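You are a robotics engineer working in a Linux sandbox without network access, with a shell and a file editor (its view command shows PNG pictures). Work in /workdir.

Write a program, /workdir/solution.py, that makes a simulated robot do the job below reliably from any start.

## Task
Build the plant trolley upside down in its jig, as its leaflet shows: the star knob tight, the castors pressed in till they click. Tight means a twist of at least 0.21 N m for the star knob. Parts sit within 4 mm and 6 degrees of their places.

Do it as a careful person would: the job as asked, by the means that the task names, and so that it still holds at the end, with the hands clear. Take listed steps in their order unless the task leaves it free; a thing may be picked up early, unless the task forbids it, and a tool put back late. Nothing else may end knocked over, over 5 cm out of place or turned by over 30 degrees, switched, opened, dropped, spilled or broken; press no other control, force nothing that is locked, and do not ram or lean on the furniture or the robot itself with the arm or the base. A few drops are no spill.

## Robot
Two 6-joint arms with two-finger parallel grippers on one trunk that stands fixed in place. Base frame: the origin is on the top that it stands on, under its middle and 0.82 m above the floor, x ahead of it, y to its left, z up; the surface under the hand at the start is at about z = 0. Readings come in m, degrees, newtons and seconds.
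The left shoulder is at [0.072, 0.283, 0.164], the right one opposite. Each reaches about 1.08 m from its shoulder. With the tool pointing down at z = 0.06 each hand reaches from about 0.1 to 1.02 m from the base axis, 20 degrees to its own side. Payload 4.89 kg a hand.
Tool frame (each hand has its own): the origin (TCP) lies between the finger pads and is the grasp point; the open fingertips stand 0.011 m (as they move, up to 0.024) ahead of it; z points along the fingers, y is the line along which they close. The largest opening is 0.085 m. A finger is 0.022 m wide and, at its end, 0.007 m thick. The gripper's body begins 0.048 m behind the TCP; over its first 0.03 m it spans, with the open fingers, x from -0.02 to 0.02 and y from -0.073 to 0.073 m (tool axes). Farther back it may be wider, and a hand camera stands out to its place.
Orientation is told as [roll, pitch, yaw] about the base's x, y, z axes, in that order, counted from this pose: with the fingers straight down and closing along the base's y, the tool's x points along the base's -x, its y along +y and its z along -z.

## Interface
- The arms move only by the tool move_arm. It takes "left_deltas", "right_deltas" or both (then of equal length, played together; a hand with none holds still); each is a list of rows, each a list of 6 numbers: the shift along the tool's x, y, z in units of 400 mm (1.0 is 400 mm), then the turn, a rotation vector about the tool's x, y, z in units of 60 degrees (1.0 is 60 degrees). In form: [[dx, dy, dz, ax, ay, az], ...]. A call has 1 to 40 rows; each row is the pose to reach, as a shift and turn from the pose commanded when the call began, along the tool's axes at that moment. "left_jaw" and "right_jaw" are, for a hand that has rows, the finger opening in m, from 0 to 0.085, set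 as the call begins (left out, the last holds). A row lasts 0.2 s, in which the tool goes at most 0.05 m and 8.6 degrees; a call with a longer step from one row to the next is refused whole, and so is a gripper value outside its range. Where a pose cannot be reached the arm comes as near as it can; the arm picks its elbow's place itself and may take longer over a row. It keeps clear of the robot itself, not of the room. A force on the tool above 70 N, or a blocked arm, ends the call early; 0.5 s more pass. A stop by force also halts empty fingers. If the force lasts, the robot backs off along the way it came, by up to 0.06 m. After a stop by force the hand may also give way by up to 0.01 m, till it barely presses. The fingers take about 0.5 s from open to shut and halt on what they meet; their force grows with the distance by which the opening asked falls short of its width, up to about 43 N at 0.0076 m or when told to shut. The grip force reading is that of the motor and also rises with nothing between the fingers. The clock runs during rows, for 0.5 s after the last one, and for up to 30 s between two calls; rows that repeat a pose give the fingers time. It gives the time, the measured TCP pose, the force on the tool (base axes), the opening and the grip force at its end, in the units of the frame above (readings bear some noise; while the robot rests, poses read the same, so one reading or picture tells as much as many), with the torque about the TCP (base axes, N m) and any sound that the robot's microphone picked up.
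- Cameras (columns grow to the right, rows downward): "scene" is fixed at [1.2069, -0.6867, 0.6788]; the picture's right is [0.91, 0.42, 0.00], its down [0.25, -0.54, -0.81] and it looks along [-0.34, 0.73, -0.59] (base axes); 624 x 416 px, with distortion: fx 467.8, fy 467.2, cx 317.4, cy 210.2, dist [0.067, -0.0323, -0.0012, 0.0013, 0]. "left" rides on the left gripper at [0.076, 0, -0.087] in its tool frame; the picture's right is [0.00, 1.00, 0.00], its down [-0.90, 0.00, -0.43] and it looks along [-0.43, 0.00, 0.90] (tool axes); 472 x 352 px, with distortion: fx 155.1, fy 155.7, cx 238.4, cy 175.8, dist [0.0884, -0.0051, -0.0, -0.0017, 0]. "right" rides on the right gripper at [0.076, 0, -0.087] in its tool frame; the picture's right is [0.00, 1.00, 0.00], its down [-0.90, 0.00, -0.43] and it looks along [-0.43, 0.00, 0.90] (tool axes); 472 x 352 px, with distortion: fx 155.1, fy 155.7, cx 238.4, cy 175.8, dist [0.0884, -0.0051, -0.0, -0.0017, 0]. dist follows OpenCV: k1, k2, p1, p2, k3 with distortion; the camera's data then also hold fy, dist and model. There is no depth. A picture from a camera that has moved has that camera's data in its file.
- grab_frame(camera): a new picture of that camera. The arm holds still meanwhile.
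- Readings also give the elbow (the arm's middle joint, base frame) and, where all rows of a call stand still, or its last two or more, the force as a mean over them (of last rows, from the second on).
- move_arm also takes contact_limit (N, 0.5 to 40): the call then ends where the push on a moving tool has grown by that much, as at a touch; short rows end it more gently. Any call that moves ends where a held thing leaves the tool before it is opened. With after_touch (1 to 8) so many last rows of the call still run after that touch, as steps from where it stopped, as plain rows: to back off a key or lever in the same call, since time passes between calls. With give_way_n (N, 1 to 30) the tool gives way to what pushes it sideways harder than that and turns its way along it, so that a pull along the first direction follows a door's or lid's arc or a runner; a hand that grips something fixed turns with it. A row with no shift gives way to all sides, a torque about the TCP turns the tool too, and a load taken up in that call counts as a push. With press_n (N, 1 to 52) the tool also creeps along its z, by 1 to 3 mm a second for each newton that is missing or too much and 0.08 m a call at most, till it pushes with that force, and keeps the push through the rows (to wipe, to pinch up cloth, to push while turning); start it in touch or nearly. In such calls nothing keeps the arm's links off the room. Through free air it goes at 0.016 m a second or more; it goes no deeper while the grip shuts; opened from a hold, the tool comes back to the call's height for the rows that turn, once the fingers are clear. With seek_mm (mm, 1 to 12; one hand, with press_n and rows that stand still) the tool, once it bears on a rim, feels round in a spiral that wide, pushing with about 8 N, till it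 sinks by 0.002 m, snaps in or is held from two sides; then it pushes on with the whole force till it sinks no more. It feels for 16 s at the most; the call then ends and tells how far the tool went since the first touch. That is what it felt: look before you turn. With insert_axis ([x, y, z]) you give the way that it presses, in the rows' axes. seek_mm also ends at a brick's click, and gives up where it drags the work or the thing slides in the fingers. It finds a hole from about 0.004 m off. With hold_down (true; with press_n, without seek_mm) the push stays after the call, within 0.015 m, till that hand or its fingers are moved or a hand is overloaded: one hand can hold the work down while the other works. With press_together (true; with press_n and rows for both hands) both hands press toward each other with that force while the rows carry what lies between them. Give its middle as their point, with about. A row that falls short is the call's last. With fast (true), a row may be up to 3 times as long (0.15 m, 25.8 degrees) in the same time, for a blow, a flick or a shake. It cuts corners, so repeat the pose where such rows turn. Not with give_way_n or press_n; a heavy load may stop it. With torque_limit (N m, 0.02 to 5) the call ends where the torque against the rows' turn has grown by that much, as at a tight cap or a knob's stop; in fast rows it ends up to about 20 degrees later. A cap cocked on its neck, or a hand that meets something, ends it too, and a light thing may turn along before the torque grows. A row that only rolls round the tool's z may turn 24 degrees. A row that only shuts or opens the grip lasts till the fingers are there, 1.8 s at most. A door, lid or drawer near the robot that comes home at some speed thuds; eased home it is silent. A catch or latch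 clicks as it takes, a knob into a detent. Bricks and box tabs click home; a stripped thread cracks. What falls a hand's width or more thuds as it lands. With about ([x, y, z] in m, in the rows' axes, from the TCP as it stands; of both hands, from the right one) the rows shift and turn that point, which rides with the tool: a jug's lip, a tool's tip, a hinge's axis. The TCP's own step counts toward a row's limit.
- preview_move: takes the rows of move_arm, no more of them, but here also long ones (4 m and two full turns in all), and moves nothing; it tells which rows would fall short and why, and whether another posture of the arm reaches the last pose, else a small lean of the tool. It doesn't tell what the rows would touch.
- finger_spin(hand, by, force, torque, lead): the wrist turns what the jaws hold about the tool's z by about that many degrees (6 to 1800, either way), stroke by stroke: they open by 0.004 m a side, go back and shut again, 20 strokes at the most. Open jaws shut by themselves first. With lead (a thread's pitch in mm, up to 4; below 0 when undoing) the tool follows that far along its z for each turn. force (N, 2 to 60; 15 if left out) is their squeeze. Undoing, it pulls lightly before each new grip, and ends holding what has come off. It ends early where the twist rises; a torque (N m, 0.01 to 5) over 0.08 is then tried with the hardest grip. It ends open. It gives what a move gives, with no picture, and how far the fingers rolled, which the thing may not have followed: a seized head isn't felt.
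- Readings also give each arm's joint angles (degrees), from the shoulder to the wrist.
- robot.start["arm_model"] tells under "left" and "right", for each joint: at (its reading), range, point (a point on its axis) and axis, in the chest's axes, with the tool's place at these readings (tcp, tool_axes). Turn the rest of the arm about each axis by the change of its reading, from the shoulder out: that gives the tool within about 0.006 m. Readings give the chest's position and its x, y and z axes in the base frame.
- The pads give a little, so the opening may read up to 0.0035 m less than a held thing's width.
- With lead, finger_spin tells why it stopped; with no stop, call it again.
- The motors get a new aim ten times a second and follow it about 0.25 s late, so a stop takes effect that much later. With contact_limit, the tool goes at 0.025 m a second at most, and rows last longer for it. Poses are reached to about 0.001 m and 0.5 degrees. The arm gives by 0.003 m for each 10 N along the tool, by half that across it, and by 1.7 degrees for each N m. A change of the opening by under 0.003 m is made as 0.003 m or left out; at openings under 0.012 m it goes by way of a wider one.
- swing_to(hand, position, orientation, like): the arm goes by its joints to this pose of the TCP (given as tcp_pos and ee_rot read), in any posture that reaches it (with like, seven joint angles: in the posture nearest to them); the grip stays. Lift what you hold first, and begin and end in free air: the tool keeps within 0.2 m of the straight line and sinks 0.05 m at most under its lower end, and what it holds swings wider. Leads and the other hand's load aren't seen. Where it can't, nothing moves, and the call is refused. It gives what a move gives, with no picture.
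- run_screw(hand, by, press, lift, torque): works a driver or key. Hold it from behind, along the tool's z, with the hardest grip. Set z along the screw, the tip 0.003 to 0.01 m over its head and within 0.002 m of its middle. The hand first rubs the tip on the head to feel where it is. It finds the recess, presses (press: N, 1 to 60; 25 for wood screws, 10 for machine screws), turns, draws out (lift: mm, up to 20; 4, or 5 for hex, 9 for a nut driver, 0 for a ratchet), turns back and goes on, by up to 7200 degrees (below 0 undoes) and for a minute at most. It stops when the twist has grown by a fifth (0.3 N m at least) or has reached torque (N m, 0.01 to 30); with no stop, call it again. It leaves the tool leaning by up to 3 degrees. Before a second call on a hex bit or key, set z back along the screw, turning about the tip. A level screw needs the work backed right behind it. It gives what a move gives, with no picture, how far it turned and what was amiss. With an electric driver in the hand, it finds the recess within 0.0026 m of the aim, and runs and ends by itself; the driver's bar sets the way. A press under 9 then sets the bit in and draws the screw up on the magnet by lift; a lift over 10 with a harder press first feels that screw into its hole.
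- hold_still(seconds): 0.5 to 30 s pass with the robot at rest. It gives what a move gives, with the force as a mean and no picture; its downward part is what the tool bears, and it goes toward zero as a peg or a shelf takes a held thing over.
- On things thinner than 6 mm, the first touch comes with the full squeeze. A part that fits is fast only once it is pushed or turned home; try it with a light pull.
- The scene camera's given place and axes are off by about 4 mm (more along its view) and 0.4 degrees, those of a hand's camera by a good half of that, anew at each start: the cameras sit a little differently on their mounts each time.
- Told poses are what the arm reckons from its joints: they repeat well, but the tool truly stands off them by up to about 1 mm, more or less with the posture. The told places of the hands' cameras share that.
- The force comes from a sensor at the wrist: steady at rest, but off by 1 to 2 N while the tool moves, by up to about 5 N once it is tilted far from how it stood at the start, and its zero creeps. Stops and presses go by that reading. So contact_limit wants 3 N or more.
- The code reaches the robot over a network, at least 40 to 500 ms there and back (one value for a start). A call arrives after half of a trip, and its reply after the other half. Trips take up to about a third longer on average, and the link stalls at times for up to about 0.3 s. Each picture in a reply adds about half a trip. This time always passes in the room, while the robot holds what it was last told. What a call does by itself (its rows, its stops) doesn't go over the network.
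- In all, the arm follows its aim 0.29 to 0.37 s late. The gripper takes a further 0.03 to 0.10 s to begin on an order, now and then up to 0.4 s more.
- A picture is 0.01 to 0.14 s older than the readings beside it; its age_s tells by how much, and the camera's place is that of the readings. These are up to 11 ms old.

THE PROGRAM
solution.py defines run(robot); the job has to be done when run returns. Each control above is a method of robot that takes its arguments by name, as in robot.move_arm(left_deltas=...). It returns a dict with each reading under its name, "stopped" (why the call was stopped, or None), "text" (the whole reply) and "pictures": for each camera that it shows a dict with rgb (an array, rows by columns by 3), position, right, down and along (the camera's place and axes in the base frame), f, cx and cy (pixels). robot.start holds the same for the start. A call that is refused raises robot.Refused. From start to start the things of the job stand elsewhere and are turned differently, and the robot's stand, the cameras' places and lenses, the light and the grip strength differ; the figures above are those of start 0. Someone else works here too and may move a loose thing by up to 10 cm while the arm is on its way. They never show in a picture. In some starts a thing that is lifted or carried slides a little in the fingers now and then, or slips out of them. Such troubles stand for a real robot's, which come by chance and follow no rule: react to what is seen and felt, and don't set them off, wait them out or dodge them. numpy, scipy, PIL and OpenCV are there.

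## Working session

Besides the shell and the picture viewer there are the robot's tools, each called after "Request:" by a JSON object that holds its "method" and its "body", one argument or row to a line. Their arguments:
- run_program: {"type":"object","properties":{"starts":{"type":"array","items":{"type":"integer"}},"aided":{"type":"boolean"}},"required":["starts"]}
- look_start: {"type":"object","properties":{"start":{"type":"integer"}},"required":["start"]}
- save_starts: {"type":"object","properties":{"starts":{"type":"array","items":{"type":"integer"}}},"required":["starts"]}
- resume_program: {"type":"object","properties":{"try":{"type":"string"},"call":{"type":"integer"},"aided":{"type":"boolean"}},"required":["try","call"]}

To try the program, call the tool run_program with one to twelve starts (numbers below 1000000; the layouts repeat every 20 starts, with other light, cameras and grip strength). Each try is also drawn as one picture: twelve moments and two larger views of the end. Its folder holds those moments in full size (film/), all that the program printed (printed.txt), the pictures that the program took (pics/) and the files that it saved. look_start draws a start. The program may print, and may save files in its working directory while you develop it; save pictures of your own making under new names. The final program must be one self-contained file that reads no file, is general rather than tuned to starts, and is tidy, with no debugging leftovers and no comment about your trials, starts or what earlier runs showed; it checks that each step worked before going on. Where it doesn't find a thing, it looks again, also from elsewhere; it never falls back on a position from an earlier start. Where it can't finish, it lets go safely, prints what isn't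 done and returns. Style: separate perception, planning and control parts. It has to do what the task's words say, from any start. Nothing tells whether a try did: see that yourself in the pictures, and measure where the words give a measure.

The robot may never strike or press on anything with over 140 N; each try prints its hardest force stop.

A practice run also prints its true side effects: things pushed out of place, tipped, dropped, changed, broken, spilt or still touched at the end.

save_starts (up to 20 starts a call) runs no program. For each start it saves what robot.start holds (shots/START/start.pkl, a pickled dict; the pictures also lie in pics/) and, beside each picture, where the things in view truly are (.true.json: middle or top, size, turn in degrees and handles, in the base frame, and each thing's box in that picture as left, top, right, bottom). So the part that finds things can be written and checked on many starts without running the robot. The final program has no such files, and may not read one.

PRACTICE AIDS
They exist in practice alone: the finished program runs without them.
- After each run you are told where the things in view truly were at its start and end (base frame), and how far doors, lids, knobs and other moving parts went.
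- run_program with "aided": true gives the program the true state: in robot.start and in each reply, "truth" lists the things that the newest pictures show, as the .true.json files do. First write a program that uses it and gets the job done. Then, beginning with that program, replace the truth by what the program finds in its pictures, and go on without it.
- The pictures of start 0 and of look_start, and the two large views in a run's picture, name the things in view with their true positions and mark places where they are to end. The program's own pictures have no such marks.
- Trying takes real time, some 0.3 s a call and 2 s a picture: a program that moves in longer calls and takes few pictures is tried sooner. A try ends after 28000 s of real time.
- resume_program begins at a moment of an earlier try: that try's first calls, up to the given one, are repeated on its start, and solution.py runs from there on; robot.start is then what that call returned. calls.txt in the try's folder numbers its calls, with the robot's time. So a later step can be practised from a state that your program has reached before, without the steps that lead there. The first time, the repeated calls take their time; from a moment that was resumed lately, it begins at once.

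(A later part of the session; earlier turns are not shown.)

```bash
cd /workdir; cat build.sh; wc -l src/*; cat src/4_job.py
```

```text
#!/bin/bash
# ./build.sh [tail files...]
cd /workdir; cat src/[0-9]_*.py "$@" > solution.py; python3 -m py_compile solution.py && wc -l solution.py
   476 src/0_head.py
   623 src/1_perception.py
   368 src/2_planning.py
   197 src/3_control.py
   358 src/4_job.py
  2022 total


# ======================================================================================
# The job
# ======================================================================================

ROUNDS = 24                     # moves and mishaps that one part may take
KNOB_TORQUE, KNOB_LEAD = 0.32, 1.0
MOST_PRESS = 46.0
FROM_ABOVE = (-0.04, 0.0, -0.18)        # the tool's offsets from a point that its camera is to show
FROM_NEAR = (-0.04, 0.0, -0.1)
FROM_ASIDE = (0.02, 0.0, -0.075)
THREE_SIDES = (110, 0, -110)


def find_bench(robot, hands):
    """The kit's board and its leaflet, from the scene camera."""
    picture = robot.start['pictures']['scene']
    for _ in range(3):
        view = View.of_scene(picture)
        board = find_board(view)
        if board:
            view.balance(board)
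            leaflet = find_leaflet(view, board)
            if leaflet:
                return World(board, leaflet)
        for hand in hands.values():
            hand.glide(shifted(hand.aim, (0, 0.05 * np.sign(place(hand.aim)[1]), 0.06)))
        picture = robot.grab_frame(camera='scene')['pictures']['scene']
    raise Stuck('the kit and its leaflet were not found')


class Scout:
    """Finds the kit's parts at the start, and again whenever one is not where it was."""

    def __init__(self, station):
        self.station, self.planner, self.world = station, station.planner, station.world

    def scan(self, stations, across):
        """Pictures along the board, looking one way on the way out and the other on the way back."""
        points = list(carried(self.world.board.pose, [(across, along, 0.0) for along in stations]))
        return [view for yaw, way in ((90, 1), (-90, -1)) for point in points[::way]
                for view in self.station.views_of(point, [yaw], FROM_ABOVE)]

    def further_views(self, first=None):
        """One set of pictures after another: round a first point if one is given, then along the board's two sides."""
        if first is not None:
            yield self.station.views_of(first, (90, -90), FROM_ABOVE)
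        for across in (0.04, -0.07):
            yield self.scan((-0.36, -0.2, 0.0, 0.2, 0.36), across)

    def calibrate(self, side, views, marks):
        """Finds how a hand's camera sits, by looking at holes from three sides till the sightings agree."""
        points = sorted((place(pose) for _, pose in marks),
                        key=lambda point: self.planner.viewpoints(side, point, THREE_SIDES, FROM_NEAR)[1])
        for point in points[:3]:
            views += self.station.views_of(point, THREE_SIDES, FROM_NEAR, [side])
            self.station.mounts[side], sightings, scatter = calibrate(views, marks)
            if sightings >= 8 and scatter < 0.35:
                break

    def take_stock(self, views):
        """Adds the parts that the pictures show to the list. Tells whether the kit is complete."""
        world = self.world
        for kind in LOOSE_KINDS:
            for pose, match in find_parts(views, kind, world):
                along = abs(pose[:3, 0] @ world.board.pose[:3, 1]) > 0.95
                in_jig = kind is CROSS_BEAM and along and length((place(pose) - place(world.board.pose))[:2]) < 0.03
                part = Part(STUDDED_BEAM if in_jig else kind, pose, fitted=in_jig)
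                room = all(other.box.distance(part.middle) > 0.005 for other in world.parts)
                room &= all(label.box.distance(part.middle) > 0.03 for label in world.fixtures)
                if room and match > SURE_MATCH - 0.05 and len(world.all(part.kind)) < kind.count:
                    world.parts.append(part)
        return all(len(world.all(kind)) == kind.count for kind in LOOSE_KINDS + (STUDDED_BEAM,))

    def survey(self):
        world = self.world
        views = self.scan((-0.3, -0.1, 0.1, 0.3), -0.02)
        marks = find_marks(views, world)
        if not marks:
            raise Stuck('no part of the kit was found')
        for side in SIDES[::-1]:
            self.calibrate(side, [view for view in views if view.side == side], marks)
        sight_board(views, world.board)
        sight_leaflet(views, world.leaflet)
        world.fixtures = find_labels(views, world.board)
        complete = self.take_stock(views) or any(map(self.take_stock, self.further_views()))
        if not (complete or world.all(STUDDED_BEAM)):
            raise Stuck('the studded beam was not found in its jig')
        world.add_fixtures()
        world.parts += [Part(kind, shifted(world.board.pose, 0.1 * UP), lost=True)
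                        for kind in LOOSE_KINDS for _ in range(kind.count - len(world.all(kind)))]

    def study(self, part, spot):
        """Looks closely at a spot from three sides. Tells whether the part is there, and notes how it lies."""
        views = self.station.views_of(spot, THREE_SIDES, FROM_ASIDE)
        if len(views) < 2:
            views += self.station.views_of(spot, (60, 170, -60), FROM_NEAR)
        for point in stray_spots(views, part.kind, self.world, spot, 0.025)[:1]:
            pose, match = find_tumbled(views, part.kind, point, self.world)
            if borne_out(part.kind, pose, match):
                part.pose, part.lost, part.astray = pose, False, True
        return not part.lost

    def search(self, part):
        """Looks for a part: where it last was, then round that place, then all over the board."""
        last, tried = part.middle, []
        if last[2] < self.world.floor + 0.06 and self.study(part, last):
            return
        for views in self.further_views(np.r_[last[:2], self.world.floor]):
            spots = stray_spots(views, part.kind, self.world, last, 0.25)
            for spot in [spot for spot in spots if all(length((spot - other)[:2]) > 0.015 for other in tried)][:4]:
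                tried.append(spot)
                if self.study(part, spot):
                    return
        raise Stuck(f'the {part.kind.name} was not found')


class Fitter:
    """Brings parts into their seats one move at a time, planning anew after each."""

    def __init__(self, station, scout):
        self.station, self.scout, self.planner, self.world = station, scout, station.planner, station.world

    def take(self, transfer):
        """Looks at a part and grips it."""
        hand, part, width = self.station.hands[transfer.side], transfer.part, transfer.grip.width
        self.station.go(hand, look_pose(transfer.pick), width + FINGER_PLAY)
        if not sight(self.station.look(hand), part, self.world):
            part.lost = True
            part.failed.append(transfer.pick)
            raise Setback(f'the {part.kind.name} is not where it was')
        clear = way_out(transfer.pick, part, width)
        hand.glide(shifted(transfer.pick, clear))
        hand.creep(place(transfer.pick) - place(hand.aim))
        if (place(hand.pose) - place(transfer.pick)) @ unit(clear) > 0.0025 or not hand.grasp(width):
            part.lost = True
            part.failed.append(transfer.pick)
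            self.back_off(hand, part, width)
            raise Setback(f'the fingers missed the {part.kind.name}')
        part.failed.clear()
        hand.load, hand.clicks = Load(part, inverse(hand.pose) @ part.pose @ frame(yaw=transfer.turn), width), 0
        hand.load.hold, hand.load.match = find_gripped(self.station.look(hand), hand.pose, hand.load)
        return hand

    def lift(self, hand):
        part = hand.load.part
        part.pose, part.astray, part.fast = hand.pose @ hand.load.hold, True, False
        rise = max(part.kind.travel + 0.015, self.world.floor + 0.045 - part.cloud[:, 2].min())
        hand.glide(shifted(hand.aim, rise * UP))

    def back_off(self, hand, part, width):
        """Opens the fingers and takes them clear of a part."""
        hand.relax()
        hand.set_fingers(width + FINGER_PLAY)
        hand.retreat(shifted(hand.aim, way_out(hand.pose, part, width)))

    def let_go(self, hand):
        width, part = hand.load.width, hand.unload()
        self.back_off(hand, part, width)
        return part

    def put_down(self, hand):
        """Lowers the load onto whatever is under it and lets go."""
        hand.creep(-carried(hand.pose @ hand.load.hold, hand.load.part.kind.cloud)[:, 2].min() * UP)
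        return self.let_go(hand)

    def drag(self, part):
        """Draws a part that the fingers can't get round into the open."""
        way = self.planner.drag(part)
        if way is None:
            raise Stuck(f'the {part.kind.name} is out of reach')
        hand, pose, shift = self.station.hands[way[0]], *way[1:]
        self.station.go(hand, shifted(pose, 0.03 * UP), 0.0)
        part.lost = True
        part.failed.clear()
        if hand.creep(-0.045 * UP, 4.0):
            hand.wipe(shift)
        hand.retreat(shifted(hand.aim, 0.04 * UP))

    def carry(self, hand, seat):
        """Carries the load near a seat and sees how it lies in the fingers. Gives the picture taken there."""
        load = hand.load
        self.station.go(hand, look_pose(seat.pose @ inverse(load.hold)))
        view = self.station.look(hand)
        before, load.hold = load.hold, find_held(view, hand.pose, load)
        load.part.pose = hand.pose @ load.hold
        if tilt(inverse(before) @ load.hold) > 4 or length(place(before) - place(load.hold)) > 0.007:
            load.doubts += 2 * (seat.kind is KNOB and seat.final)
            raise Setback(f'the {seat.kind.name} slid in the fingers')
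        return view

    def set_down(self, hand, seat):
        """Leaves the load on the board. Unless it stands upright there, it may roll and has to be found again."""
        self.carry(hand, seat)
        hand.glide(shifted(seat.pose @ inverse(hand.load.hold), 0.012 * UP))
        part = self.put_down(hand)
        if tilt(seat.pose) < 1:
            part.pose, part.lost = frame(*place(part.pose)[:2], place(seat.pose)[2], heading(part.pose)), False

    def insert(self, hand, seat):
        """Lowers the load into a seat: a guard a little outside and then home, a knob just onto its bolt."""
        load, kind, base = hand.load, seat.kind, seat.base
        seen = sight_seat(self.carry(hand, seat), seat, self.world)
        if seat.final and base.kind in (GUARD, SOCKET) and not (seen and base.seat.holds(base, 0.0045)):
            base.fitted, base.astray, base.lost, load.doubts = False, True, not seen, max(load.doubts, 2)
            raise Setback(f'the {base.kind.name} has left its seat')
        goal, outward = seat.pose @ inverse(load.hold), seat.pose[:3, 0]
        short = 0.0 if seat.final else 0.006
        for height in (0.012, 0.004):
            hand.glide(shifted(goal, 0.002 * outward * (kind is GUARD) + (kind.travel + height) * UP))
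        if kind is KNOB:
            hand.creep(-0.012 * UP)
            hand.seek(3)
        elif not hand.lower(place(goal)[2] + short, kind.slack - short / 2, 2 if kind is GUARD else 3):
            load.doubts += 1
            raise Setback(f'the {kind.name} did not go in')
        if kind is GUARD:
            hand.glide(shifted(hand.aim, 0.001 * UP))
            hand.creep(outward * ((place(goal) - place(hand.pose)) @ outward - 0.001), 6.0)
        elif kind is SOCKET:        # it has drawn its guard into line with the beam's hole
            base.pose = shifted(base.pose, (place(hand.pose) - place(goal)) * (1, 1, 0))

    def stamp(self, hand, castor):
        """Presses a castor home with the fingertips on its tyres. Tells whether it clicked."""
        axle = carried(castor.pose, [AXLE])[0]
        on_tyres = shifted(hand.aim, axle - place(hand.aim)) @ frame(z=-TYRE_RADIUS - fingertip_reach(TYRE_GAP))
        hand.glide(shifted(on_tyres, 0.01 * UP), jaw=TYRE_GAP)
        clicked = hand.creep(-0.018 * UP) and hand.press(MOST_PRESS + 8)
        hand.retreat(shifted(on_tyres, 0.015 * UP))
        return clicked

    def finish(self, hand, seat, pose):
        """Makes the load fast in its seat if it needs that and lets go. A click or a look has to show it is there."""
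        part, kind, look = hand.load.part, seat.kind, look_pose(pose @ inverse(hand.load.hold))
        if kind is KNOB:
            height = place(seat.pose @ inverse(hand.load.hold))[2]
            hand.unload()
            part.fast = hand.screw(KNOB_TORQUE, KNOB_LEAD, height)
            self.back_off(hand, part, kind.width)
        else:
            part.fast = kind is CASTOR and hand.press(MOST_PRESS)
            self.let_go(hand)
        part.pose = pose
        if kind is CASTOR and (part.fast or self.stamp(hand, part)):
            part.fast, part.lost, part.fitted = True, False, True
        self.station.go(hand, look)
        if not part.fitted:
            part.lost = not (sight(self.station.look(hand), part, self.world) and seat.holds(part))
            if part.lost or kind is KNOB and not part.fast:
                raise Setback(f'the {kind.name} does not seem to sit right')
            part.fitted = True

    def fetch(self, seat):
        """Makes the next move with a part for a seat, with one that has gone astray first."""
        for part in self.world.parts:
            if part.lost:
                self.scout.search(part)
        parts = self.world.loose(seat.kind)
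        parts = [part for part in parts if part.astray][:1] or parts
        part = parts[0]
        if seat.holds(part) and (part.fast or seat.kind not in FASTENED_KINDS):
            part.fitted = True
        elif len(part.failed) > 2 or not (transfer := self.planner.transfer(parts, seat)):
            self.drag(part)
        elif seat.holds(part) and transfer.target.final:
            hand = self.take(transfer)
            self.finish(hand, seat, hand.pose @ hand.load.hold)
        else:
            hand = self.take(transfer)
            self.lift(hand)
            self.deliver(hand, transfer.target)

    def deliver(self, hand, seat):
        if seat is None:
            self.put_down(hand)
        elif seat.base is self.world.board:
            self.set_down(hand, seat)
        elif seat.final:
            self.insert(hand, seat)
            self.finish(hand, seat, seat.pose)
        else:
            self.insert(hand, seat)
            part = self.let_go(hand)
            part.pose, part.lost = shifted(seat.pose, 0.002 * UP), False

    def rise(self):
        for hand in self.station.hands.values():
            if hand.height < self.world.floor + 0.11:
                hand.retreat(shifted(hand.aim, 0.035 * UP))

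    def install(self, seat):
        """Fills a seat. Gives the part that is in it."""
        parts = self.world.loose(seat.kind)
        for _ in range(ROUNDS):
            try:
                hand = next((hand for hand in self.station.hands.values() if hand.load), None)
                if hand:
                    self.deliver(hand, self.planner.target(hand.side, hand.load, seat))
                elif not seat.base.fitted:
                    self.install(seat.base.seat)
                else:
                    self.fetch(seat)
            except Setback as setback:
                print(f'Trying again: {setback}.')
                self.rise()
            for part in parts:
                if part.fitted:
                    part.seat = seat
                    return part
        raise Stuck(f'the {seat.kind.name} could not be fitted')

    def withdraw(self):
        """Puts down what is still held and takes both hands clear."""
        for hand in sorted(self.station.hands.values(), key=lambda hand: hand in self.station.parked):
            with contextlib.suppress(Setback):
                if hand.load:
                    self.put_down(hand)
                self.station.park(hand)


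def build(fitter, world):
    """The leaflet's steps, in their order."""
    studded = world.all(STUDDED_BEAM)[0]
    if studded.pose[:3, 0] @ world.board.pose[:3, 1] < 0:
        studded.pose = studded.pose @ frame(yaw=180)
    cross = fitter.install(Seat(CROSS_BEAM, studded, frame(yaw=90)))
    if cross.pose[:3, 0] @ studded.pose[:3, 1] < 0:
        cross.pose = cross.pose @ frame(yaw=180)
    fitter.install(Seat(WASHER, studded, frame(z=0.003)))
    fitter.install(Seat(KNOB, studded, frame(z=0.024)))
    ends = [(cross, 180), (studded, 0), (cross, 0), (studded, 180)]
    guards = [fitter.install(Seat(GUARD, beam, frame(yaw=yaw) @ frame(x=HOLE_PITCH, z=0.003))) for beam, yaw in ends]
    sockets = [fitter.install(Seat(SOCKET, guard, frame(z=0.006))) for guard in guards]
    for socket, (beam, _) in zip(sockets, ends):
        fitter.install(Seat(CASTOR, socket, frame(yaw=heading(beam.pose) - heading(socket.pose))))


def report(parts):
    done = [part.kind for part in parts if part.fitted and (part.fast or part.kind not in FASTENED_KINDS)]
    left = [f'{kind.count - done.count(kind)} x {kind.name}' for kind in LOOSE_KINDS if done.count(kind) < kind.count]
    print('Not done: ' + ', '.join(left) + '.' if left else 'The trolley is built.')


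def run(robot):
    hands = {side: Hand(robot, side) for side in SIDES}
    fitter = None
    try:
        world = find_bench(robot, hands)
        station = Station(hands, Planner(robot.start, world))
        fitter = Fitter(station, Scout(station))
        fitter.scout.survey()
        build(fitter, world)
    except Exception as trouble:        # whatever it is, the hands still have to let go and withdraw
        print(f'Giving up: {trouble}.')
    if fitter:
        fitter.withdraw()
    report(fitter.world.parts if fitter else [])
```

```bash
cd /workdir; cat src/0_head.py; cat src/2_planning.py
```

```text
"""Builds the plant trolley upside down in its jig.

The file has five parts: geometry, the kit's shapes, perception, planning and control.
The job at its end strings them together. Lengths are in m, angles in degrees, forces in N,
and a pose is a 4 x 4 matrix in the robot's base frame.
"""
import contextlib
import copy
import functools
import itertools
from dataclasses import dataclass, field, replace

import cv2
import numpy as np
from scipy.optimize import least_squares
from scipy.spatial import ConvexHull, KDTree
from scipy.spatial.transform import Rotation


# ======================================================================================
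# Geometry
# ======================================================================================

UP = np.array([0.0, 0.0, 1.0])
FINGERS_DOWN = np.diag([-1.0, 1.0, -1.0, 1.0])
inverse = np.linalg.inv
length = np.linalg.norm


def frame(x=0.0, y=0.0, z=0.0, yaw=0.0, pitch=0.0, roll=0.0):
    pose = np.eye(4)
    pose[:3, :3] = Rotation.from_euler('xyz', [roll, pitch, yaw], degrees=True).as_matrix()
    pose[:3, 3] = x, y, z
    return pose


def place(pose):
    return pose[..., :3, 3]


def heading(pose):
    return np.degrees(np.arctan2(pose[1, 0], pose[0, 0]))


def tilt(pose):
    return np.degrees(np.arccos(np.clip(pose[2, 2], -1, 1)))


def attitude(pose):
    """Roll and pitch."""
    x, y, z = pose[2, :3]
    return tuple(np.degrees([np.arctan2(y, z), np.arctan2(-x, np.hypot(y, z))]))


def shifted(pose, shift):
    moved = pose.copy()
    moved[..., :3, 3] += shift
    return moved


def twisted(pose, twist):
    """The pose moved by a shift and a rotation vector along its own axes; for many twists, many poses."""
    twist = np.asarray(twist, float)
    step = np.tile(np.eye(4), twist.shape[:-1] + (1, 1))
    step[..., :3, :3] = Rotation.from_rotvec(twist[..., 3:]).as_matrix()
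    step[..., :3, 3] = twist[..., :3]
    return pose @ step


def turned(pose, turns):
    return pose @ np.array([frame(yaw=turn) for turn in turns])


def twist_between(first, second):
    step = inverse(first) @ second
    return np.r_[place(step), Rotation.from_matrix(step[:3, :3]).as_rotvec()]


def carried(pose, points):
    """Points given in a pose's own axes, in the axes of its parent."""
    return np.asarray(points) @ np.swapaxes(pose[..., :3, :3], -1, -2) + place(pose)[..., None, :]


def unit(vectors):
    return vectors / np.maximum(length(vectors, axis=-1, keepdims=True), 1e-12)


def wrapped(angle):
    return (angle + 180) % 360 - 180


def circle(radius, z=0.0, x=0.0, y=0.0, count=32):
    angles = np.linspace(0, 2 * np.pi, count, endpoint=False)
    return np.c_[x + radius * np.cos(angles), y + radius * np.sin(angles), np.full(count, z)]


def cylinder(radius, low, high, x=0.0, y=0.0):
    return np.vstack([circle(radius, low, x, y), circle(radius, high, x, y)])


def cuboid(low, high, steps=(2, 2, 2)):
    return np.array(list(itertools.product(*map(np.linspace, low, high, steps))))


def level_grid(half, pitch):
    """Rows and columns of points that fill a level rectangle round the origin."""
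    xs, ys = (np.arange(-extent, extent, pitch) for extent in half[:2])
    return np.stack(np.meshgrid(xs, ys, [0.0], indexing='ij'), axis=-1)[:, :, 0]


def crosses(points, eye, planes, grow=0.0, nearest=0.0):
    """Which lines of sight from points to an eye pass through a convex solid."""
    outside = points @ planes[:, :3].T + planes[:, 3] - grow
    rate = (eye - points) @ planes[:, :3].T
    at = -outside / np.where(np.abs(rate) < 1e-12, 1e-12, rate)
    enters = np.where(rate < -1e-12, at, -np.inf).max(axis=1)
    leaves = np.where(rate >= -1e-12, at, np.inf).min(axis=1)
    return np.maximum(enters, nearest) < np.minimum(leaves, 1.0)


def all_round(count):
    """Directions spread evenly over a sphere."""
    z, angles = np.linspace(-1, 1, count), np.arange(count) * np.pi * (3 - np.sqrt(5))
    return np.c_[np.sqrt(1 - z * z) * np.cos(angles), np.sqrt(1 - z * z) * np.sin(angles), z]


@dataclass
class Box:
    pose: np.ndarray
    half: np.ndarray

    @staticmethod
    def around(pose, low, high):
        low, high = np.array(low), np.array(high)
        return Box(pose @ frame(*(low + high) / 2), (high - low) / 2)

    def distance(self, points):
        beyond = np.abs((points - place(self.pose)) @ self.pose[:3, :3]) - self.half
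        return length(np.maximum(beyond, 0), axis=-1) + np.minimum(beyond.max(axis=-1), 0)


# ======================================================================================
# The kit and the gripper
# ======================================================================================

# Colour directions in which a shape stands out from what surrounds it.
GREENER = (-0.5, 1.0, -0.5)
REDDER = (0.9, 0.2, -0.4)
BLUER = (-0.7, 0.0, 0.7)
LIGHTER = (0.58, 0.58, 0.58)
DARKER = (-0.58, -0.58, -0.58)
ANY = (0.0, 0.0, 0.0)


class Piece:
    """A convex solid or a flat mark of a part: its stuff, and the contrast that its outline shows."""

    def __init__(self, cloud, stuff=None, contrast=None, hole=False):
        self.cloud, self.stuff, self.contrast, self.hole = np.asarray(cloud, float), stuff, contrast, hole
        _, extents, axes = np.linalg.svd(self.cloud - self.cloud[0], full_matrices=False)
        self.solid, self.normal = extents[2] > 1e-6, axes[2]
        self.planes = np.unique(ConvexHull(self.cloud).equations.round(7), axis=0) if self.solid else None


def surface_points(pieces, count=4000):
    """Points spread over the outside of a part's solids, with their normals and the stuff at each."""
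    solids = [piece for piece in pieces if piece.solid]
    hulls = [ConvexHull(piece.cloud) for piece in solids]
    corners = np.vstack([hull.points[hull.simplices] for hull in hulls])
    areas = length(np.cross(corners[:, 1] - corners[:, 0], corners[:, 2] - corners[:, 0]), axis=1)
    faces = np.searchsorted(np.cumsum(areas), (np.arange(count) + 0.5) / count * areas.sum())
    points = np.einsum('ij,ijk->ik', np.random.default_rng(0).dirichlet(np.ones(3), count), corners[faces])
    normals = np.vstack([hull.equations[:, :3] for hull in hulls])[faces]
    stuffs = np.concatenate([[piece.stuff] * hull.nsimplex for piece, hull in zip(solids, hulls)])[faces]
    bare = np.all([((points + 1e-4 * normals) @ piece.planes[:, :3].T + piece.planes[:, 3]).max(axis=1) > 0
                   for piece in solids], axis=0)
    return points[bare], normals[bare], stuffs[bare]


class Appearance:
    """A few points of a part's surface, and how much area each of them shows to an eye in any direction."""

    DIRECTIONS = all_round(400)

    def __init__(self, pieces, count=260):
        points, normals, stuffs = surface_points(pieces)
        chosen, gaps = [], np.full(len(points), np.inf)
        for _ in range(count):
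            chosen.append(gaps.argmax())
            gaps = np.minimum(gaps, length(points - points[chosen[-1]], axis=1))
        shares = np.bincount(KDTree(points[chosen]).query(points)[1], minlength=count) / len(points)
        self.points, self.stuffs, normals = points[chosen], stuffs[chosen], normals[chosen]
        self.areas = 4 * shares * np.maximum(self.DIRECTIONS @ normals.T, 0)
        for piece in pieces:
            if piece.solid:
                self.areas *= [~crosses(self.points + 0.0005 * normals, eye, piece.planes) for eye in self.DIRECTIONS]
            elif piece.hole:
                away = self.points - piece.cloud.mean(axis=0)
                in_hole = (length(away, axis=1) < np.ptp(piece.cloud[:, 0]) / 2) & (np.abs(away[:, 2]) < 1e-4)
                self.areas[:, in_hole] *= -1


@dataclass(eq=False)
class Kind:
    """A kind of part. Its origin lies on its axis, and z points up when it is fitted."""
    name: str
    pieces: list
    turns: tuple = (0,)         # turns about z that leave it the same
    count: int = 1
    stands: float = 0.0         # height of the origin over the board as the kit is laid out
    droop: float = 0.0          # how far it leans as it is laid out
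    patches: tuple = ()         # what gives it away: a stuff, how large a patch of it shows, and at what z
    width: float = 0.0          # between the finger pads, which close along its y
    grasps: tuple = ()          # where the fingers may end: along x, and their lowest corner's depth under the origin
    bite: float = 1.0           # how far over that corner the pads may first meet it
    pinches: tuple = ()         # ways to take it lying: a frame between the pads, with y across them, and the width
    rests: tuple = ((0, 0),)    # roll and pitch at which it can be left on the board
    tumbles: float = 170.0      # how far it tips over when it falls
    blind: tuple = ()           # moves that hardly change how it looks
    travel: float = 0.0         # from first meeting its seat to sitting in it
    slack: float = 0.0025       # how far over its seat it may be let go

    def __post_init__(self):
        self.cloud = np.vstack([piece.cloud for piece in self.pieces])
        self.low, self.high = self.cloud.min(axis=0), self.cloud.max(axis=0)
        self.middle = (self.low + self.high) / 2

    def appearance(self):
        return Appearance(self.pieces)

    def whole(self):
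        """The same kind, known by all its edges and not just those that show best when it is upright."""
        pieces = [Piece(piece.cloud, piece.stuff, piece.contrast or ANY, piece.hole) for piece in self.pieces]
        return replace(self, pieces=pieces)

    def edges(self, pose):
        return self if pose[2, 2] > 0.97 else self.whole


ROUND = tuple(range(0, 360, 15))
BOARD_THICKNESS = 0.012
BEAM_HEIGHT = 0.024
BOLT_HEIGHT = 0.011             # over the beams' top
HOLE_PITCH = 0.115              # from the bolt to each castor hole
HOLE_RADIUS = 0.0077
AXLE = (0.015, 0.0, 0.0263)     # of a castor's wheels
TYRE_RADIUS, TYRE_GAP = 0.020, 0.021
JIG_BLOCKS = ((0, 0, 0.153, 0.019), (-0.059, 0, 0.012, 0.032), (0.059, 0, 0.012, 0.032))   # middles and half sizes
LEAFLET_SLOPE = 59.0
BOARD_COLOUR = (140, 163, 180)


def slab(low, high, stuff, contrast):
    """A block, known by its top face."""
    return [Piece(cuboid(low, high, (15, 5, 2)), stuff), Piece(cuboid(high, low, (2, 2, 1)), stuff, contrast)]


def beam_pieces():
    holes = [Piece(circle(HOLE_RADIUS, x=x), 'wood', LIGHTER, hole=True) for x in (-HOLE_PITCH, HOLE_PITCH)]
    return holes + slab((-0.14, -0.022, -BEAM_HEIGHT), (0.14, 0.022, 0), 'wood', REDDER)


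def washer_pieces():
    hole = [Piece(circle(0.0043, z), 'steel', ANY, hole=True) for z in (0, -0.003)]
    return hole + [Piece(cylinder(0.015, -0.003, 0), 'steel'), Piece(circle(0.015), 'steel', ANY)]


def knob_pieces():
    lobes = [cylinder(0.0048, -0.009, 0, x, y) for y, x, _ in circle(0.0124, count=5)]
    core = [cylinder(0.0132, -0.009, 0), cylinder(0.008, -0.021, -0.009)]
    bore = Piece(circle(0.003, -0.021), 'green', GREENER, hole=True)
    return [Piece(cloud, 'green', GREENER) for cloud in lobes + core] + [bore]


def guard_pieces():
    top = cuboid((-0.022, -0.0255, -0.003), (0.0295, 0.0255, 0))
    sides = [cuboid((-0.022, 0.0225, -0.018), (0.0295, 0.0255, -0.003)) * (1, side, 1) for side in (1, -1)]
    end = cuboid((0.0255, -0.0225, -0.018), (0.0295, 0.0225, -0.003))
    return ([Piece(cloud, 'green') for cloud in [top, end] + sides] + [Piece(top[top[:, 2] == 0], 'green', GREENER)]
            + [Piece(circle(HOLE_RADIUS, z), 'green', GREENER, hole=True) for z in (0, -0.003)])


def socket_pieces():
    bore = [Piece(circle(0.0047, z), 'white', ANY, hole=True) for z in (0, -0.026)]
    return bore + [Piece(cylinder(0.011, -0.006, 0), 'white'), Piece(cylinder(0.007, -0.026, -0.006), 'white'),
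                   Piece(circle(0.011), 'white', ANY)]


def castor_pieces():
    tyre = np.vstack([cylinder(TYRE_RADIUS, 0.0112, 0.0172), cylinder(0.0192, 0.0105, 0.018)])
    fork, tail = (carried(frame(0.0292, 0, 0.0265, pitch=-10.6), cuboid((back, -0.0066, -0.0076), (0, 0.0066, 0.0076)))
                  for back in (-0.028, -0.002))
    pieces = [Piece(cylinder(0.0085, 0.0015, 0.0245), 'dark', DARKER), Piece(fork, 'dark'), Piece(tail, 'dark', DARKER),
              Piece(cylinder(0.008, 0, 0.0015), 'steel'),
              Piece(np.vstack([cylinder(0.0036, -0.018, 0), circle(0.002, -0.020)]), 'steel')]
    for side in (frame(*AXLE, roll=roll) for roll in (90, -90)):
        pieces += [Piece(carried(side, tyre), 'tyre', ANY),
                   Piece(carried(side, cylinder(0.0143, 0.018, 0.019)), 'dark'),
                   Piece(carried(side, circle(0.0143, 0.019)), 'dark', DARKER)]
    return pieces


BOARD = Kind('board', slab((-0.155, -0.43, -BOARD_THICKNESS), (0.155, 0.43, 0), None, BLUER))
LEAFLET = Kind('leaflet', slab((-0.309, -0.21, -0.003), (0, 0.21, 0), None, ANY))
LABEL = Kind('label', slab((-0.009, -0.066, -0.001), (0.009, 0.066, 0), 'white', None))
HOLE = Kind('hole', [Piece(circle(HOLE_RADIUS), None, LIGHTER, hole=True)], ROUND,
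            stands=BEAM_HEIGHT, patches=(('shade', 0.015, 0),))
STUDDED_BEAM = Kind('studded beam', beam_pieces(), (0, 180), stands=BEAM_HEIGHT)
CROSS_BEAM = Kind('cross beam', beam_pieces() + [Piece(circle(0.004), 'wood', LIGHTER, hole=True)], (0, 180),
                  stands=BEAM_HEIGHT, width=0.044, grasps=((-0.047, 0.019), (0.047, 0.019)), travel=BEAM_HEIGHT,
                  pinches=((frame(x=0.047, z=-0.012), 0.044),), tumbles=8.0,
                  blind=tuple(frame(x=0.006 * step) for step in range(-18, 19)))
WASHER = Kind('washer', washer_pieces(), ROUND, stands=0.015, patches=(('steel', 0.03, 0),),
              width=0.030, grasps=((0, 0.0058), (0, 0.0036)), bite=0.0028, travel=BOLT_HEIGHT, slack=0.005,
              pinches=((frame(z=-0.0015), 0.030), (frame(x=0.009, z=-0.0015, roll=90), 0.003)), tumbles=25.0)
KNOB = Kind('star knob', knob_pieces(), tuple(range(0, 360, 72)), stands=0.021, patches=(('green', 0.032, -0.005),),
            width=0.033, grasps=((0, 0.012),), travel=0.008,
            pinches=((frame(y=0.002, z=-0.0065, yaw=90), 0.033), (frame(z=-0.016, yaw=90), 0.016),
                     (frame(z=-0.0105, roll=90), 0.021)),
            rests=((0, 0), (60, 0), (85, 0), (180, 0)))
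GUARD = Kind('end guard', guard_pieces(), count=4, stands=0.018, patches=(('green', 0.06, -0.008),),
             width=0.051, grasps=((0.003, 0.012), (-0.006, 0.011), (-0.011, 0.009)), bite=0.005, travel=0.015,
             pinches=((frame(x=0.004, z=-0.009), 0.051), (frame(x=0.004, z=-0.002, yaw=90), 0.0515)),
             rests=((0, 0), (90, 0), (-90, 0), (0, 90), (180, 0)))
SOCKET = Kind('socket', socket_pieces(), ROUND, count=4, stands=0.028,
              patches=(('shade', 0.01, -0.002), ('white', 0.026, -0.004)),
              width=0.022, grasps=((0, 0.0085), (0, 0.0055)), bite=0.0025, travel=0.020, slack=0.004,
              pinches=((frame(z=-0.004), 0.022), (frame(z=-0.018), 0.014), (frame(z=-0.013, roll=90), 0.026)),
< truncated lines 331-602 >
...ered = (np.abs(x) < PAD_WIDTH / 2 + 0.0015) & (z < 0.0015)
        if np.abs(y[covered]).max() < width / 2 + 0.0008 and z[covered].min() > -0.06:
            grips.append(Grip(tip @ frame(z=-fingertip_reach(width)), width, cost, plain=False))
    return grips


@dataclass
class Transfer:
    """One hand's way to take a part, turned about its z, and to put it somewhere."""
    cost: float
    side: str
    part: Part
    turn: float
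    grip: Grip
    target: Seat

    @property
    def pick(self):
        return self.part.pose @ frame(yaw=self.turn) @ self.grip.pose


class Planner:
    def __init__(self, start, world):
        self.arms = {side: ArmModel(start, side) for side in SIDES}
        self.world = world

    def margins(self, side, poses, opening, without=None, load=None):
        """For each pose, what is to spare: reach, wrist roll, room for the links and room for the hand."""
        arm = self.arms[side]
        reach, _, roll, links = arm.solve(poses)
        link_gaps = np.minimum(self.world.leaflet.box.distance(links[..., :3]), links[..., 2] - LINK_HEIGHT)
        link_room = (link_gaps - links[..., 3]).min(axis=1)
        spheres = np.vstack([gripper_spheres(opening)] + ([load_spheres(load)] if load else []))
        centres = carried(poses, spheres[:, :3])
        hand_room = (centres[..., 2] - self.world.ground(centres) - spheres[:, 3]).min(axis=1)
        for box in [thing.box for thing in self.world.things(without)]:
            near = (box.distance(place(poses)) < 0.2) & (reach > -0.01)
            hand_room[near] = np.minimum(hand_room[near], (box.distance(centres[near]) - spheres[:, 3]).min(axis=1))
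        return reach, arm.most_roll - np.abs(roll), link_room, hand_room

    def strain(self, side, poses, opening, without=None):
        """How ill each pose suits the arm; infinite where it can't be taken."""
        reach, roll, link_room, hand_room = self.margins(side, poses, opening, without)
        possible = (reach > 0.002) & (roll > 2) & (link_room > 0.002) & (hand_room > 0)
        tight = sum(weight * np.exp(-np.maximum(margin, -0.02) / scale) for margin, weight, scale in (
            (reach, 3, 0.006), (roll, 3, 3.0), (link_room, 20, 0.007), (hand_room, 2, 0.003)))
        lean = np.degrees(np.arccos(np.clip(-poses[:, 2, 2], -1, 1)))
        camera_low, fingers_askew = np.maximum(-poses[:, 2, 0], 0), np.abs(poses[:, 2, 1])
        return np.where(possible, tight + lean / 20 + 4 * (camera_low + fingers_askew), np.inf)

    def work_strain(self, side, part, poses, grips, leeway=0.001, most_slant=0.22):
        """The same for holding a part at each pose by each grip, where the fingers may stop short by some leeway."""
        tools = poses[:, None] @ np.array([grip.pose for grip in grips])
        upward = tools[..., 2, :3]
        fair = (upward[..., 2] < -0.47) & (upward[..., 0] > -0.67) & (np.abs(upward[..., 1]) < most_slant)
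        strains = np.full(fair.shape, np.inf)
        widths = np.array([grip.width for grip in grips])
        for width in np.unique(widths):
            chosen = fair & (widths == width)
            work = tools[chosen]
            strain, over = np.zeros(len(work)), shifted(work, (part.kind.travel + 0.012) * UP)
            for weight, stage in ((1.0, shifted(work, leeway * UP)), (0.3, over), (0.3, look_pose(work))):
                left = np.isfinite(strain)
                if left.any():
                    strain[left] += weight * self.strain(side, stage[left], width + FINGER_PLAY, part)
            strains[chosen] = strain
        return strains

    def put_strain(self, side, part, seat, grips):
        """For each of a seat's turns and each grip, the strain of putting a part there."""
        strains = self.work_strain(side, part, turned(seat.pose, seat.turns), grips, 0.004 if seat.final else 0.001)
        return np.where([grip.plain or not seat.final for grip in grips], strains, np.inf)

    def pick_strain(self, side, part, grips):
        """For each of a part's turns and each grip, the strain of taking it, which is more where that failed before."""
        poses = turned(part.pose, part.kind.turns)
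        strains = self.work_strain(side, part, poses, grips, most_slant=0.6) + [grip.cost for grip in grips]
        tools = poses[:, None] @ np.array([grip.pose for grip in grips])
        for failed in part.failed:
            likeness = np.abs(tools[..., :3, 1] @ failed[:3, 1]) + tools[..., :3, 2] @ failed[:3, 2]
            strains += 8 * np.exp(5 * (likeness - 2))
        return strains

    def free_spots(self, without, room, apart):
        """Points on the board with nothing within some room, the freest first and some way apart."""
        steps = [np.arange(room - half, half - room + 1e-6, 0.025) for half in BOARD.high[:2]]
        spots = carried(self.world.board.pose, list(itertools.product(*steps, [0.0])))
        gaps = np.min([thing.box.distance(spots + 0.01 * UP) for thing in self.world.things(without)], axis=0)
        chosen = []
        for index in np.argsort(-gaps)[:np.count_nonzero(gaps > room)]:
            if all(length(spots[index] - spot) > apart for spot in chosen):
                chosen.append(spots[index])
        return chosen

    def stops(self, part, rests, apart):
        """Where a part may be left on its way: on free spots of the board, a castor also in an empty socket."""
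        kind, board, stops = part.kind, self.world.board, []
        for (roll, pitch), spot in itertools.product(rests, self.free_spots(part, 0.05, apart)):
            lying = Part(kind, frame(roll=roll, pitch=pitch))
            rest = shifted(lying.pose, -np.r_[lying.middle[:2], lying.cloud[:, 2].min()])
            span = 360 if (roll + pitch) % 180 else 360 // len(kind.turns)
            stops += [Seat(kind, board, inverse(board.pose) @ frame(*spot, yaw) @ rest, final=False)
                      for yaw in range(0, span, 30)]
        taken = [place(castor.pose) for castor in self.world.all(CASTOR) if castor is not part]
        for socket in self.world.all(SOCKET) if kind is CASTOR else ():
            if socket.fitted and length(taken - place(socket.pose), axis=1).min() > 0.01:
                stops += [Seat(kind, socket, frame(yaw=yaw), final=False) for yaw in range(0, 360, 30)]
        return stops

    def onward(self, part, seat, stops, grips):
        """For the seat and each stop: the least cost of getting a part that is left there into the seat."""
        costs = np.array([grip.cost for grip in grips])
        strains = np.array([[self.put_strain(side, part, target, grips).min(axis=0) for side in SIDES]
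                            for target in [seat] + stops])
        left = np.r_[0.0, np.full(len(stops), np.inf)]
        for _ in range(6):
            in_hand = (strains + left[:, None, None]).min(axis=0)
            left[1:] = MOVE_COST + (strains[1:] + costs + in_hand).min(axis=(1, 2))
        return left, strains + left[:, None, None]

    def choices(self, part, rests):
        """Ever wider choices of stops and grips: none, upright for changing hands, and lying for turning it over."""
        kind = part.kind
        yield [], plain_grips(kind)
        yield self.stops(part, [rest for rest in rests if not any(rest)], 0.03), plain_grips(kind)
        yield self.stops(part, rests, 0.09), plain_grips(kind) + pinch_grips(kind)

    def transfer(self, parts, seat):
        """The first move of the easiest way to bring one of the parts into a seat, or None."""
        options, rests, lies = [], seat.kind.rests, parts[0].pose
        if tilt(lies) > 45 and all(frame(roll=roll, pitch=pitch)[2, :3] @ lies[2, :3] < 0.97 for roll, pitch in rests):
            rests += (attitude(lies),)
        for stops, grips in self.choices(parts[0], rests):
            targets = [seat] + stops
            left, totals = self.onward(parts[0], seat, stops, grips)
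            for part, (number, side) in itertools.product(parts, enumerate(SIDES)):
                picks = self.pick_strain(side, part, grips)
                index = (picks.min(axis=0) + totals[:, number].min(axis=0)).argmin()
                grip, stop = grips[index], totals[:, number, index].argmin()
                cost, turn, target_turn = self.least_roll(side, part, targets[stop], grip, picks[:, index])
                options.append(Transfer(cost + left[stop], side, part, turn, grip, targets[stop].turned(target_turn)))
            best = min(options, key=lambda option: option.cost)
            if best.cost < EASY_COST:
                break
        return best if np.isfinite(best.cost) else None

    def least_roll(self, side, part, target, grip, picks):
        """The cost and the turns at both ends of a move, taking those that roll the wrist least."""
        first, second = (self.arms[side].solve(turned(pose, turns) @ grip.pose)[2]
                         for pose, turns in ((part.pose, part.kind.turns), (target.pose, target.turns)))
        rolling = np.abs(first[:, None]) / 600 + np.abs(first[:, None] - second) / 300
        costs = picks[:, None] + self.put_strain(side, part, target, [grip]).T + rolling
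        pick, put = np.unravel_index(costs.argmin(), costs.shape)
        return costs.min(), part.kind.turns[pick], target.turns[put]

    def target(self, side, load, seat):
        """Where to put a part as it lies in the fingers now, or None."""
        part, options = load.part, []
        grip = Grip(inverse(load.hold), load.width, 0.0, plain=load.doubts < 2)
        for stops, grips in self.choices(part, part.kind.rests):
            for target, left in zip([seat] + stops, self.onward(part, seat, stops, grips)[0]):
                costs = self.put_strain(side, part, target, [grip])[:, 0] + left
                options.append((costs.min(), target.turned(target.turns[costs.argmin()])))
            cost, target = min(options, key=lambda option: option[0])
            if cost < EASY_COST:
                break
        return target if np.isfinite(cost) and load.doubts < 4 else None

    def drag(self, part):
        """How shut fingers can draw a part into the open: the side, the pose on its top and the shift; or None."""
        cloud, boxes = part.cloud, [thing.box for thing in self.world.near(part.middle, part)]
        top = cloud[cloud[:, 2] > cloud[:, 2].max() - 0.002].mean(axis=0)
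        inward = unit((place(self.world.board.pose) - top) * (1, 1, 0))
        shift = max(circle(0.03, count=16), key=lambda way: 0.1 * way @ inward + sum(
            min([box.distance(cloud + share * way).min() for box in boxes] + [0.03]) for share in (0.2, 0.6, 1.0)))
        options = []
        for side in SIDES:
            poses = self.fan(side, top, ROUND) @ frame(z=-fingertip_reach(0.0))
            strains = sum(self.strain(side, shifted(poses, way), 0.0, part)
                          for way in (0.002 * UP, shift + 0.002 * UP, 0.03 * UP))
            options.append((strains.min(), side, poses[strains.argmin()]))
        strain, side, pose = min(options, key=lambda option: option[0])
        return (side, pose, shift) if np.isfinite(strain) else None

    def fan(self, side, point, yaws):
        """Tool poses at a point, with the fingers leaning more and more away from the shoulder."""
        bearing = np.degrees(np.arctan2(*(point - self.arms[side].base)[1::-1]))
        return np.array([frame(*point) @ leaning(heading(self.world.board.pose) + yaw, lean, bearing)
                         for yaw in yaws for lean in LEANS])

    def viewpoints(self, side, point, yaws, offset):
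        """For each yaw that allows one, the easiest pose at some offset from a point; and what they cost together."""
        poses, cost = [], 0.0
        for yaw in yaws:
            fan = np.concatenate([self.fan(side, point, [yaw]) @ frame(*offset) @ frame(z=-back) for back in (0, 0.03)])
            strains = self.strain(side, fan, FULL_OPENING) + np.repeat((0, 2), len(LEANS))
            cost += min(strains.min(), 30)
            poses += [fan[strains.argmin()]] if np.isfinite(strains.min()) else []
        return poses, cost

    def park(self, side):
        """A pose over the board's end, out of the other hand's way."""
        corner = (BOARD.low[0] + 0.06, np.sign(self.arms[side].base[1]) * (BOARD.high[1] - 0.04), 0.19)
        return frame(*carried(self.world.board.pose, [corner])[0]) @ FINGERS_DOWN

    def between(self, side, start, goal):
        """Poses along the straight way to a goal, turning the way round that the wrist allows."""
        ends = np.array([start, goal])
        _, bearing, roll, _ = self.arms[side].solve(ends)
        axis = np.cross(-UP, ends[:, :3, 2])
        leans = unit(axis) * np.arcsin(np.clip(length(axis, axis=1, keepdims=True), 0, 1))
        upright = Rotation.from_rotvec(-leans).as_matrix() @ ends[:, :3, :3] @ FINGERS_DOWN[:3, :3]
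        yaws = bearing + roll + wrapped(np.array([heading(turn) for turn in upright]) - bearing - roll)
        turn = abs(yaws[1] - yaws[0]) + np.degrees(length(leans[1] - leans[0]))
        count = int(np.ceil(max(length(place(goal) - place(start)) / ROW_SHIFT, turn / ROW_TURN, 1e-6)))
        shares = np.arange(1, count + 1)[:, None] / count
        poses = np.array([frame(yaw=yaw) @ FINGERS_DOWN for yaw in yaws[0] + (yaws[1] - yaws[0]) * shares[:, 0]])
        tips = Rotation.from_rotvec(leans[0] + (leans[1] - leans[0]) * shares).as_matrix()
        poses[:, :3, :3] = tips @ poses[:, :3, :3]
        return shifted(poses, place(start) + (place(goal) - place(start)) * shares)

    def route(self, side, start, goal, opening, load=None):
        """Poses that lead to a goal, passing as low as leaves room all round."""
        without = load.part if load else None
        at_ends = [margin.min() for margin in self.margins(side, np.array([start, goal]), opening, without, load)]
        wanted = np.minimum((0.004, 1.0, 0.03, 0.02), np.array(at_ends) - 0.001)
        best, choice = np.inf, None
        for height, along_tool in itertools.product(np.arange(min(start[2, 3], goal[2, 3]), 0.45, 0.02), (True, False)):
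            corners = [start]
            for end in (start, goal):
                way = end[:3, 2] / end[2, 2] if along_tool else UP
                corners += [shifted(end, (height - end[2, 3]) * way)] if end[2, 3] < height - 0.005 else []
            legs = [self.between(side, a, b) for a, b in zip(corners, corners[1:] + [goal])]
            poses = np.concatenate([np.concatenate([leg, leg[-1:]]) for leg in legs])[:-1]
            steps = np.diff(np.vstack([place(start), place(poses)]), axis=0)
            fine = np.concatenate([poses, shifted(poses, -steps / 2)])
            least = np.array([margin.min() for margin in self.margins(side, fine, opening, without, load)])
            lack = np.maximum(wanted - least, 0) @ (3.0, 0.001, 1.0, 2.0)
            if lack < best - 0.001:
                best, choice = lack, poses
            if best < 0.001:
                break
        return choice
```

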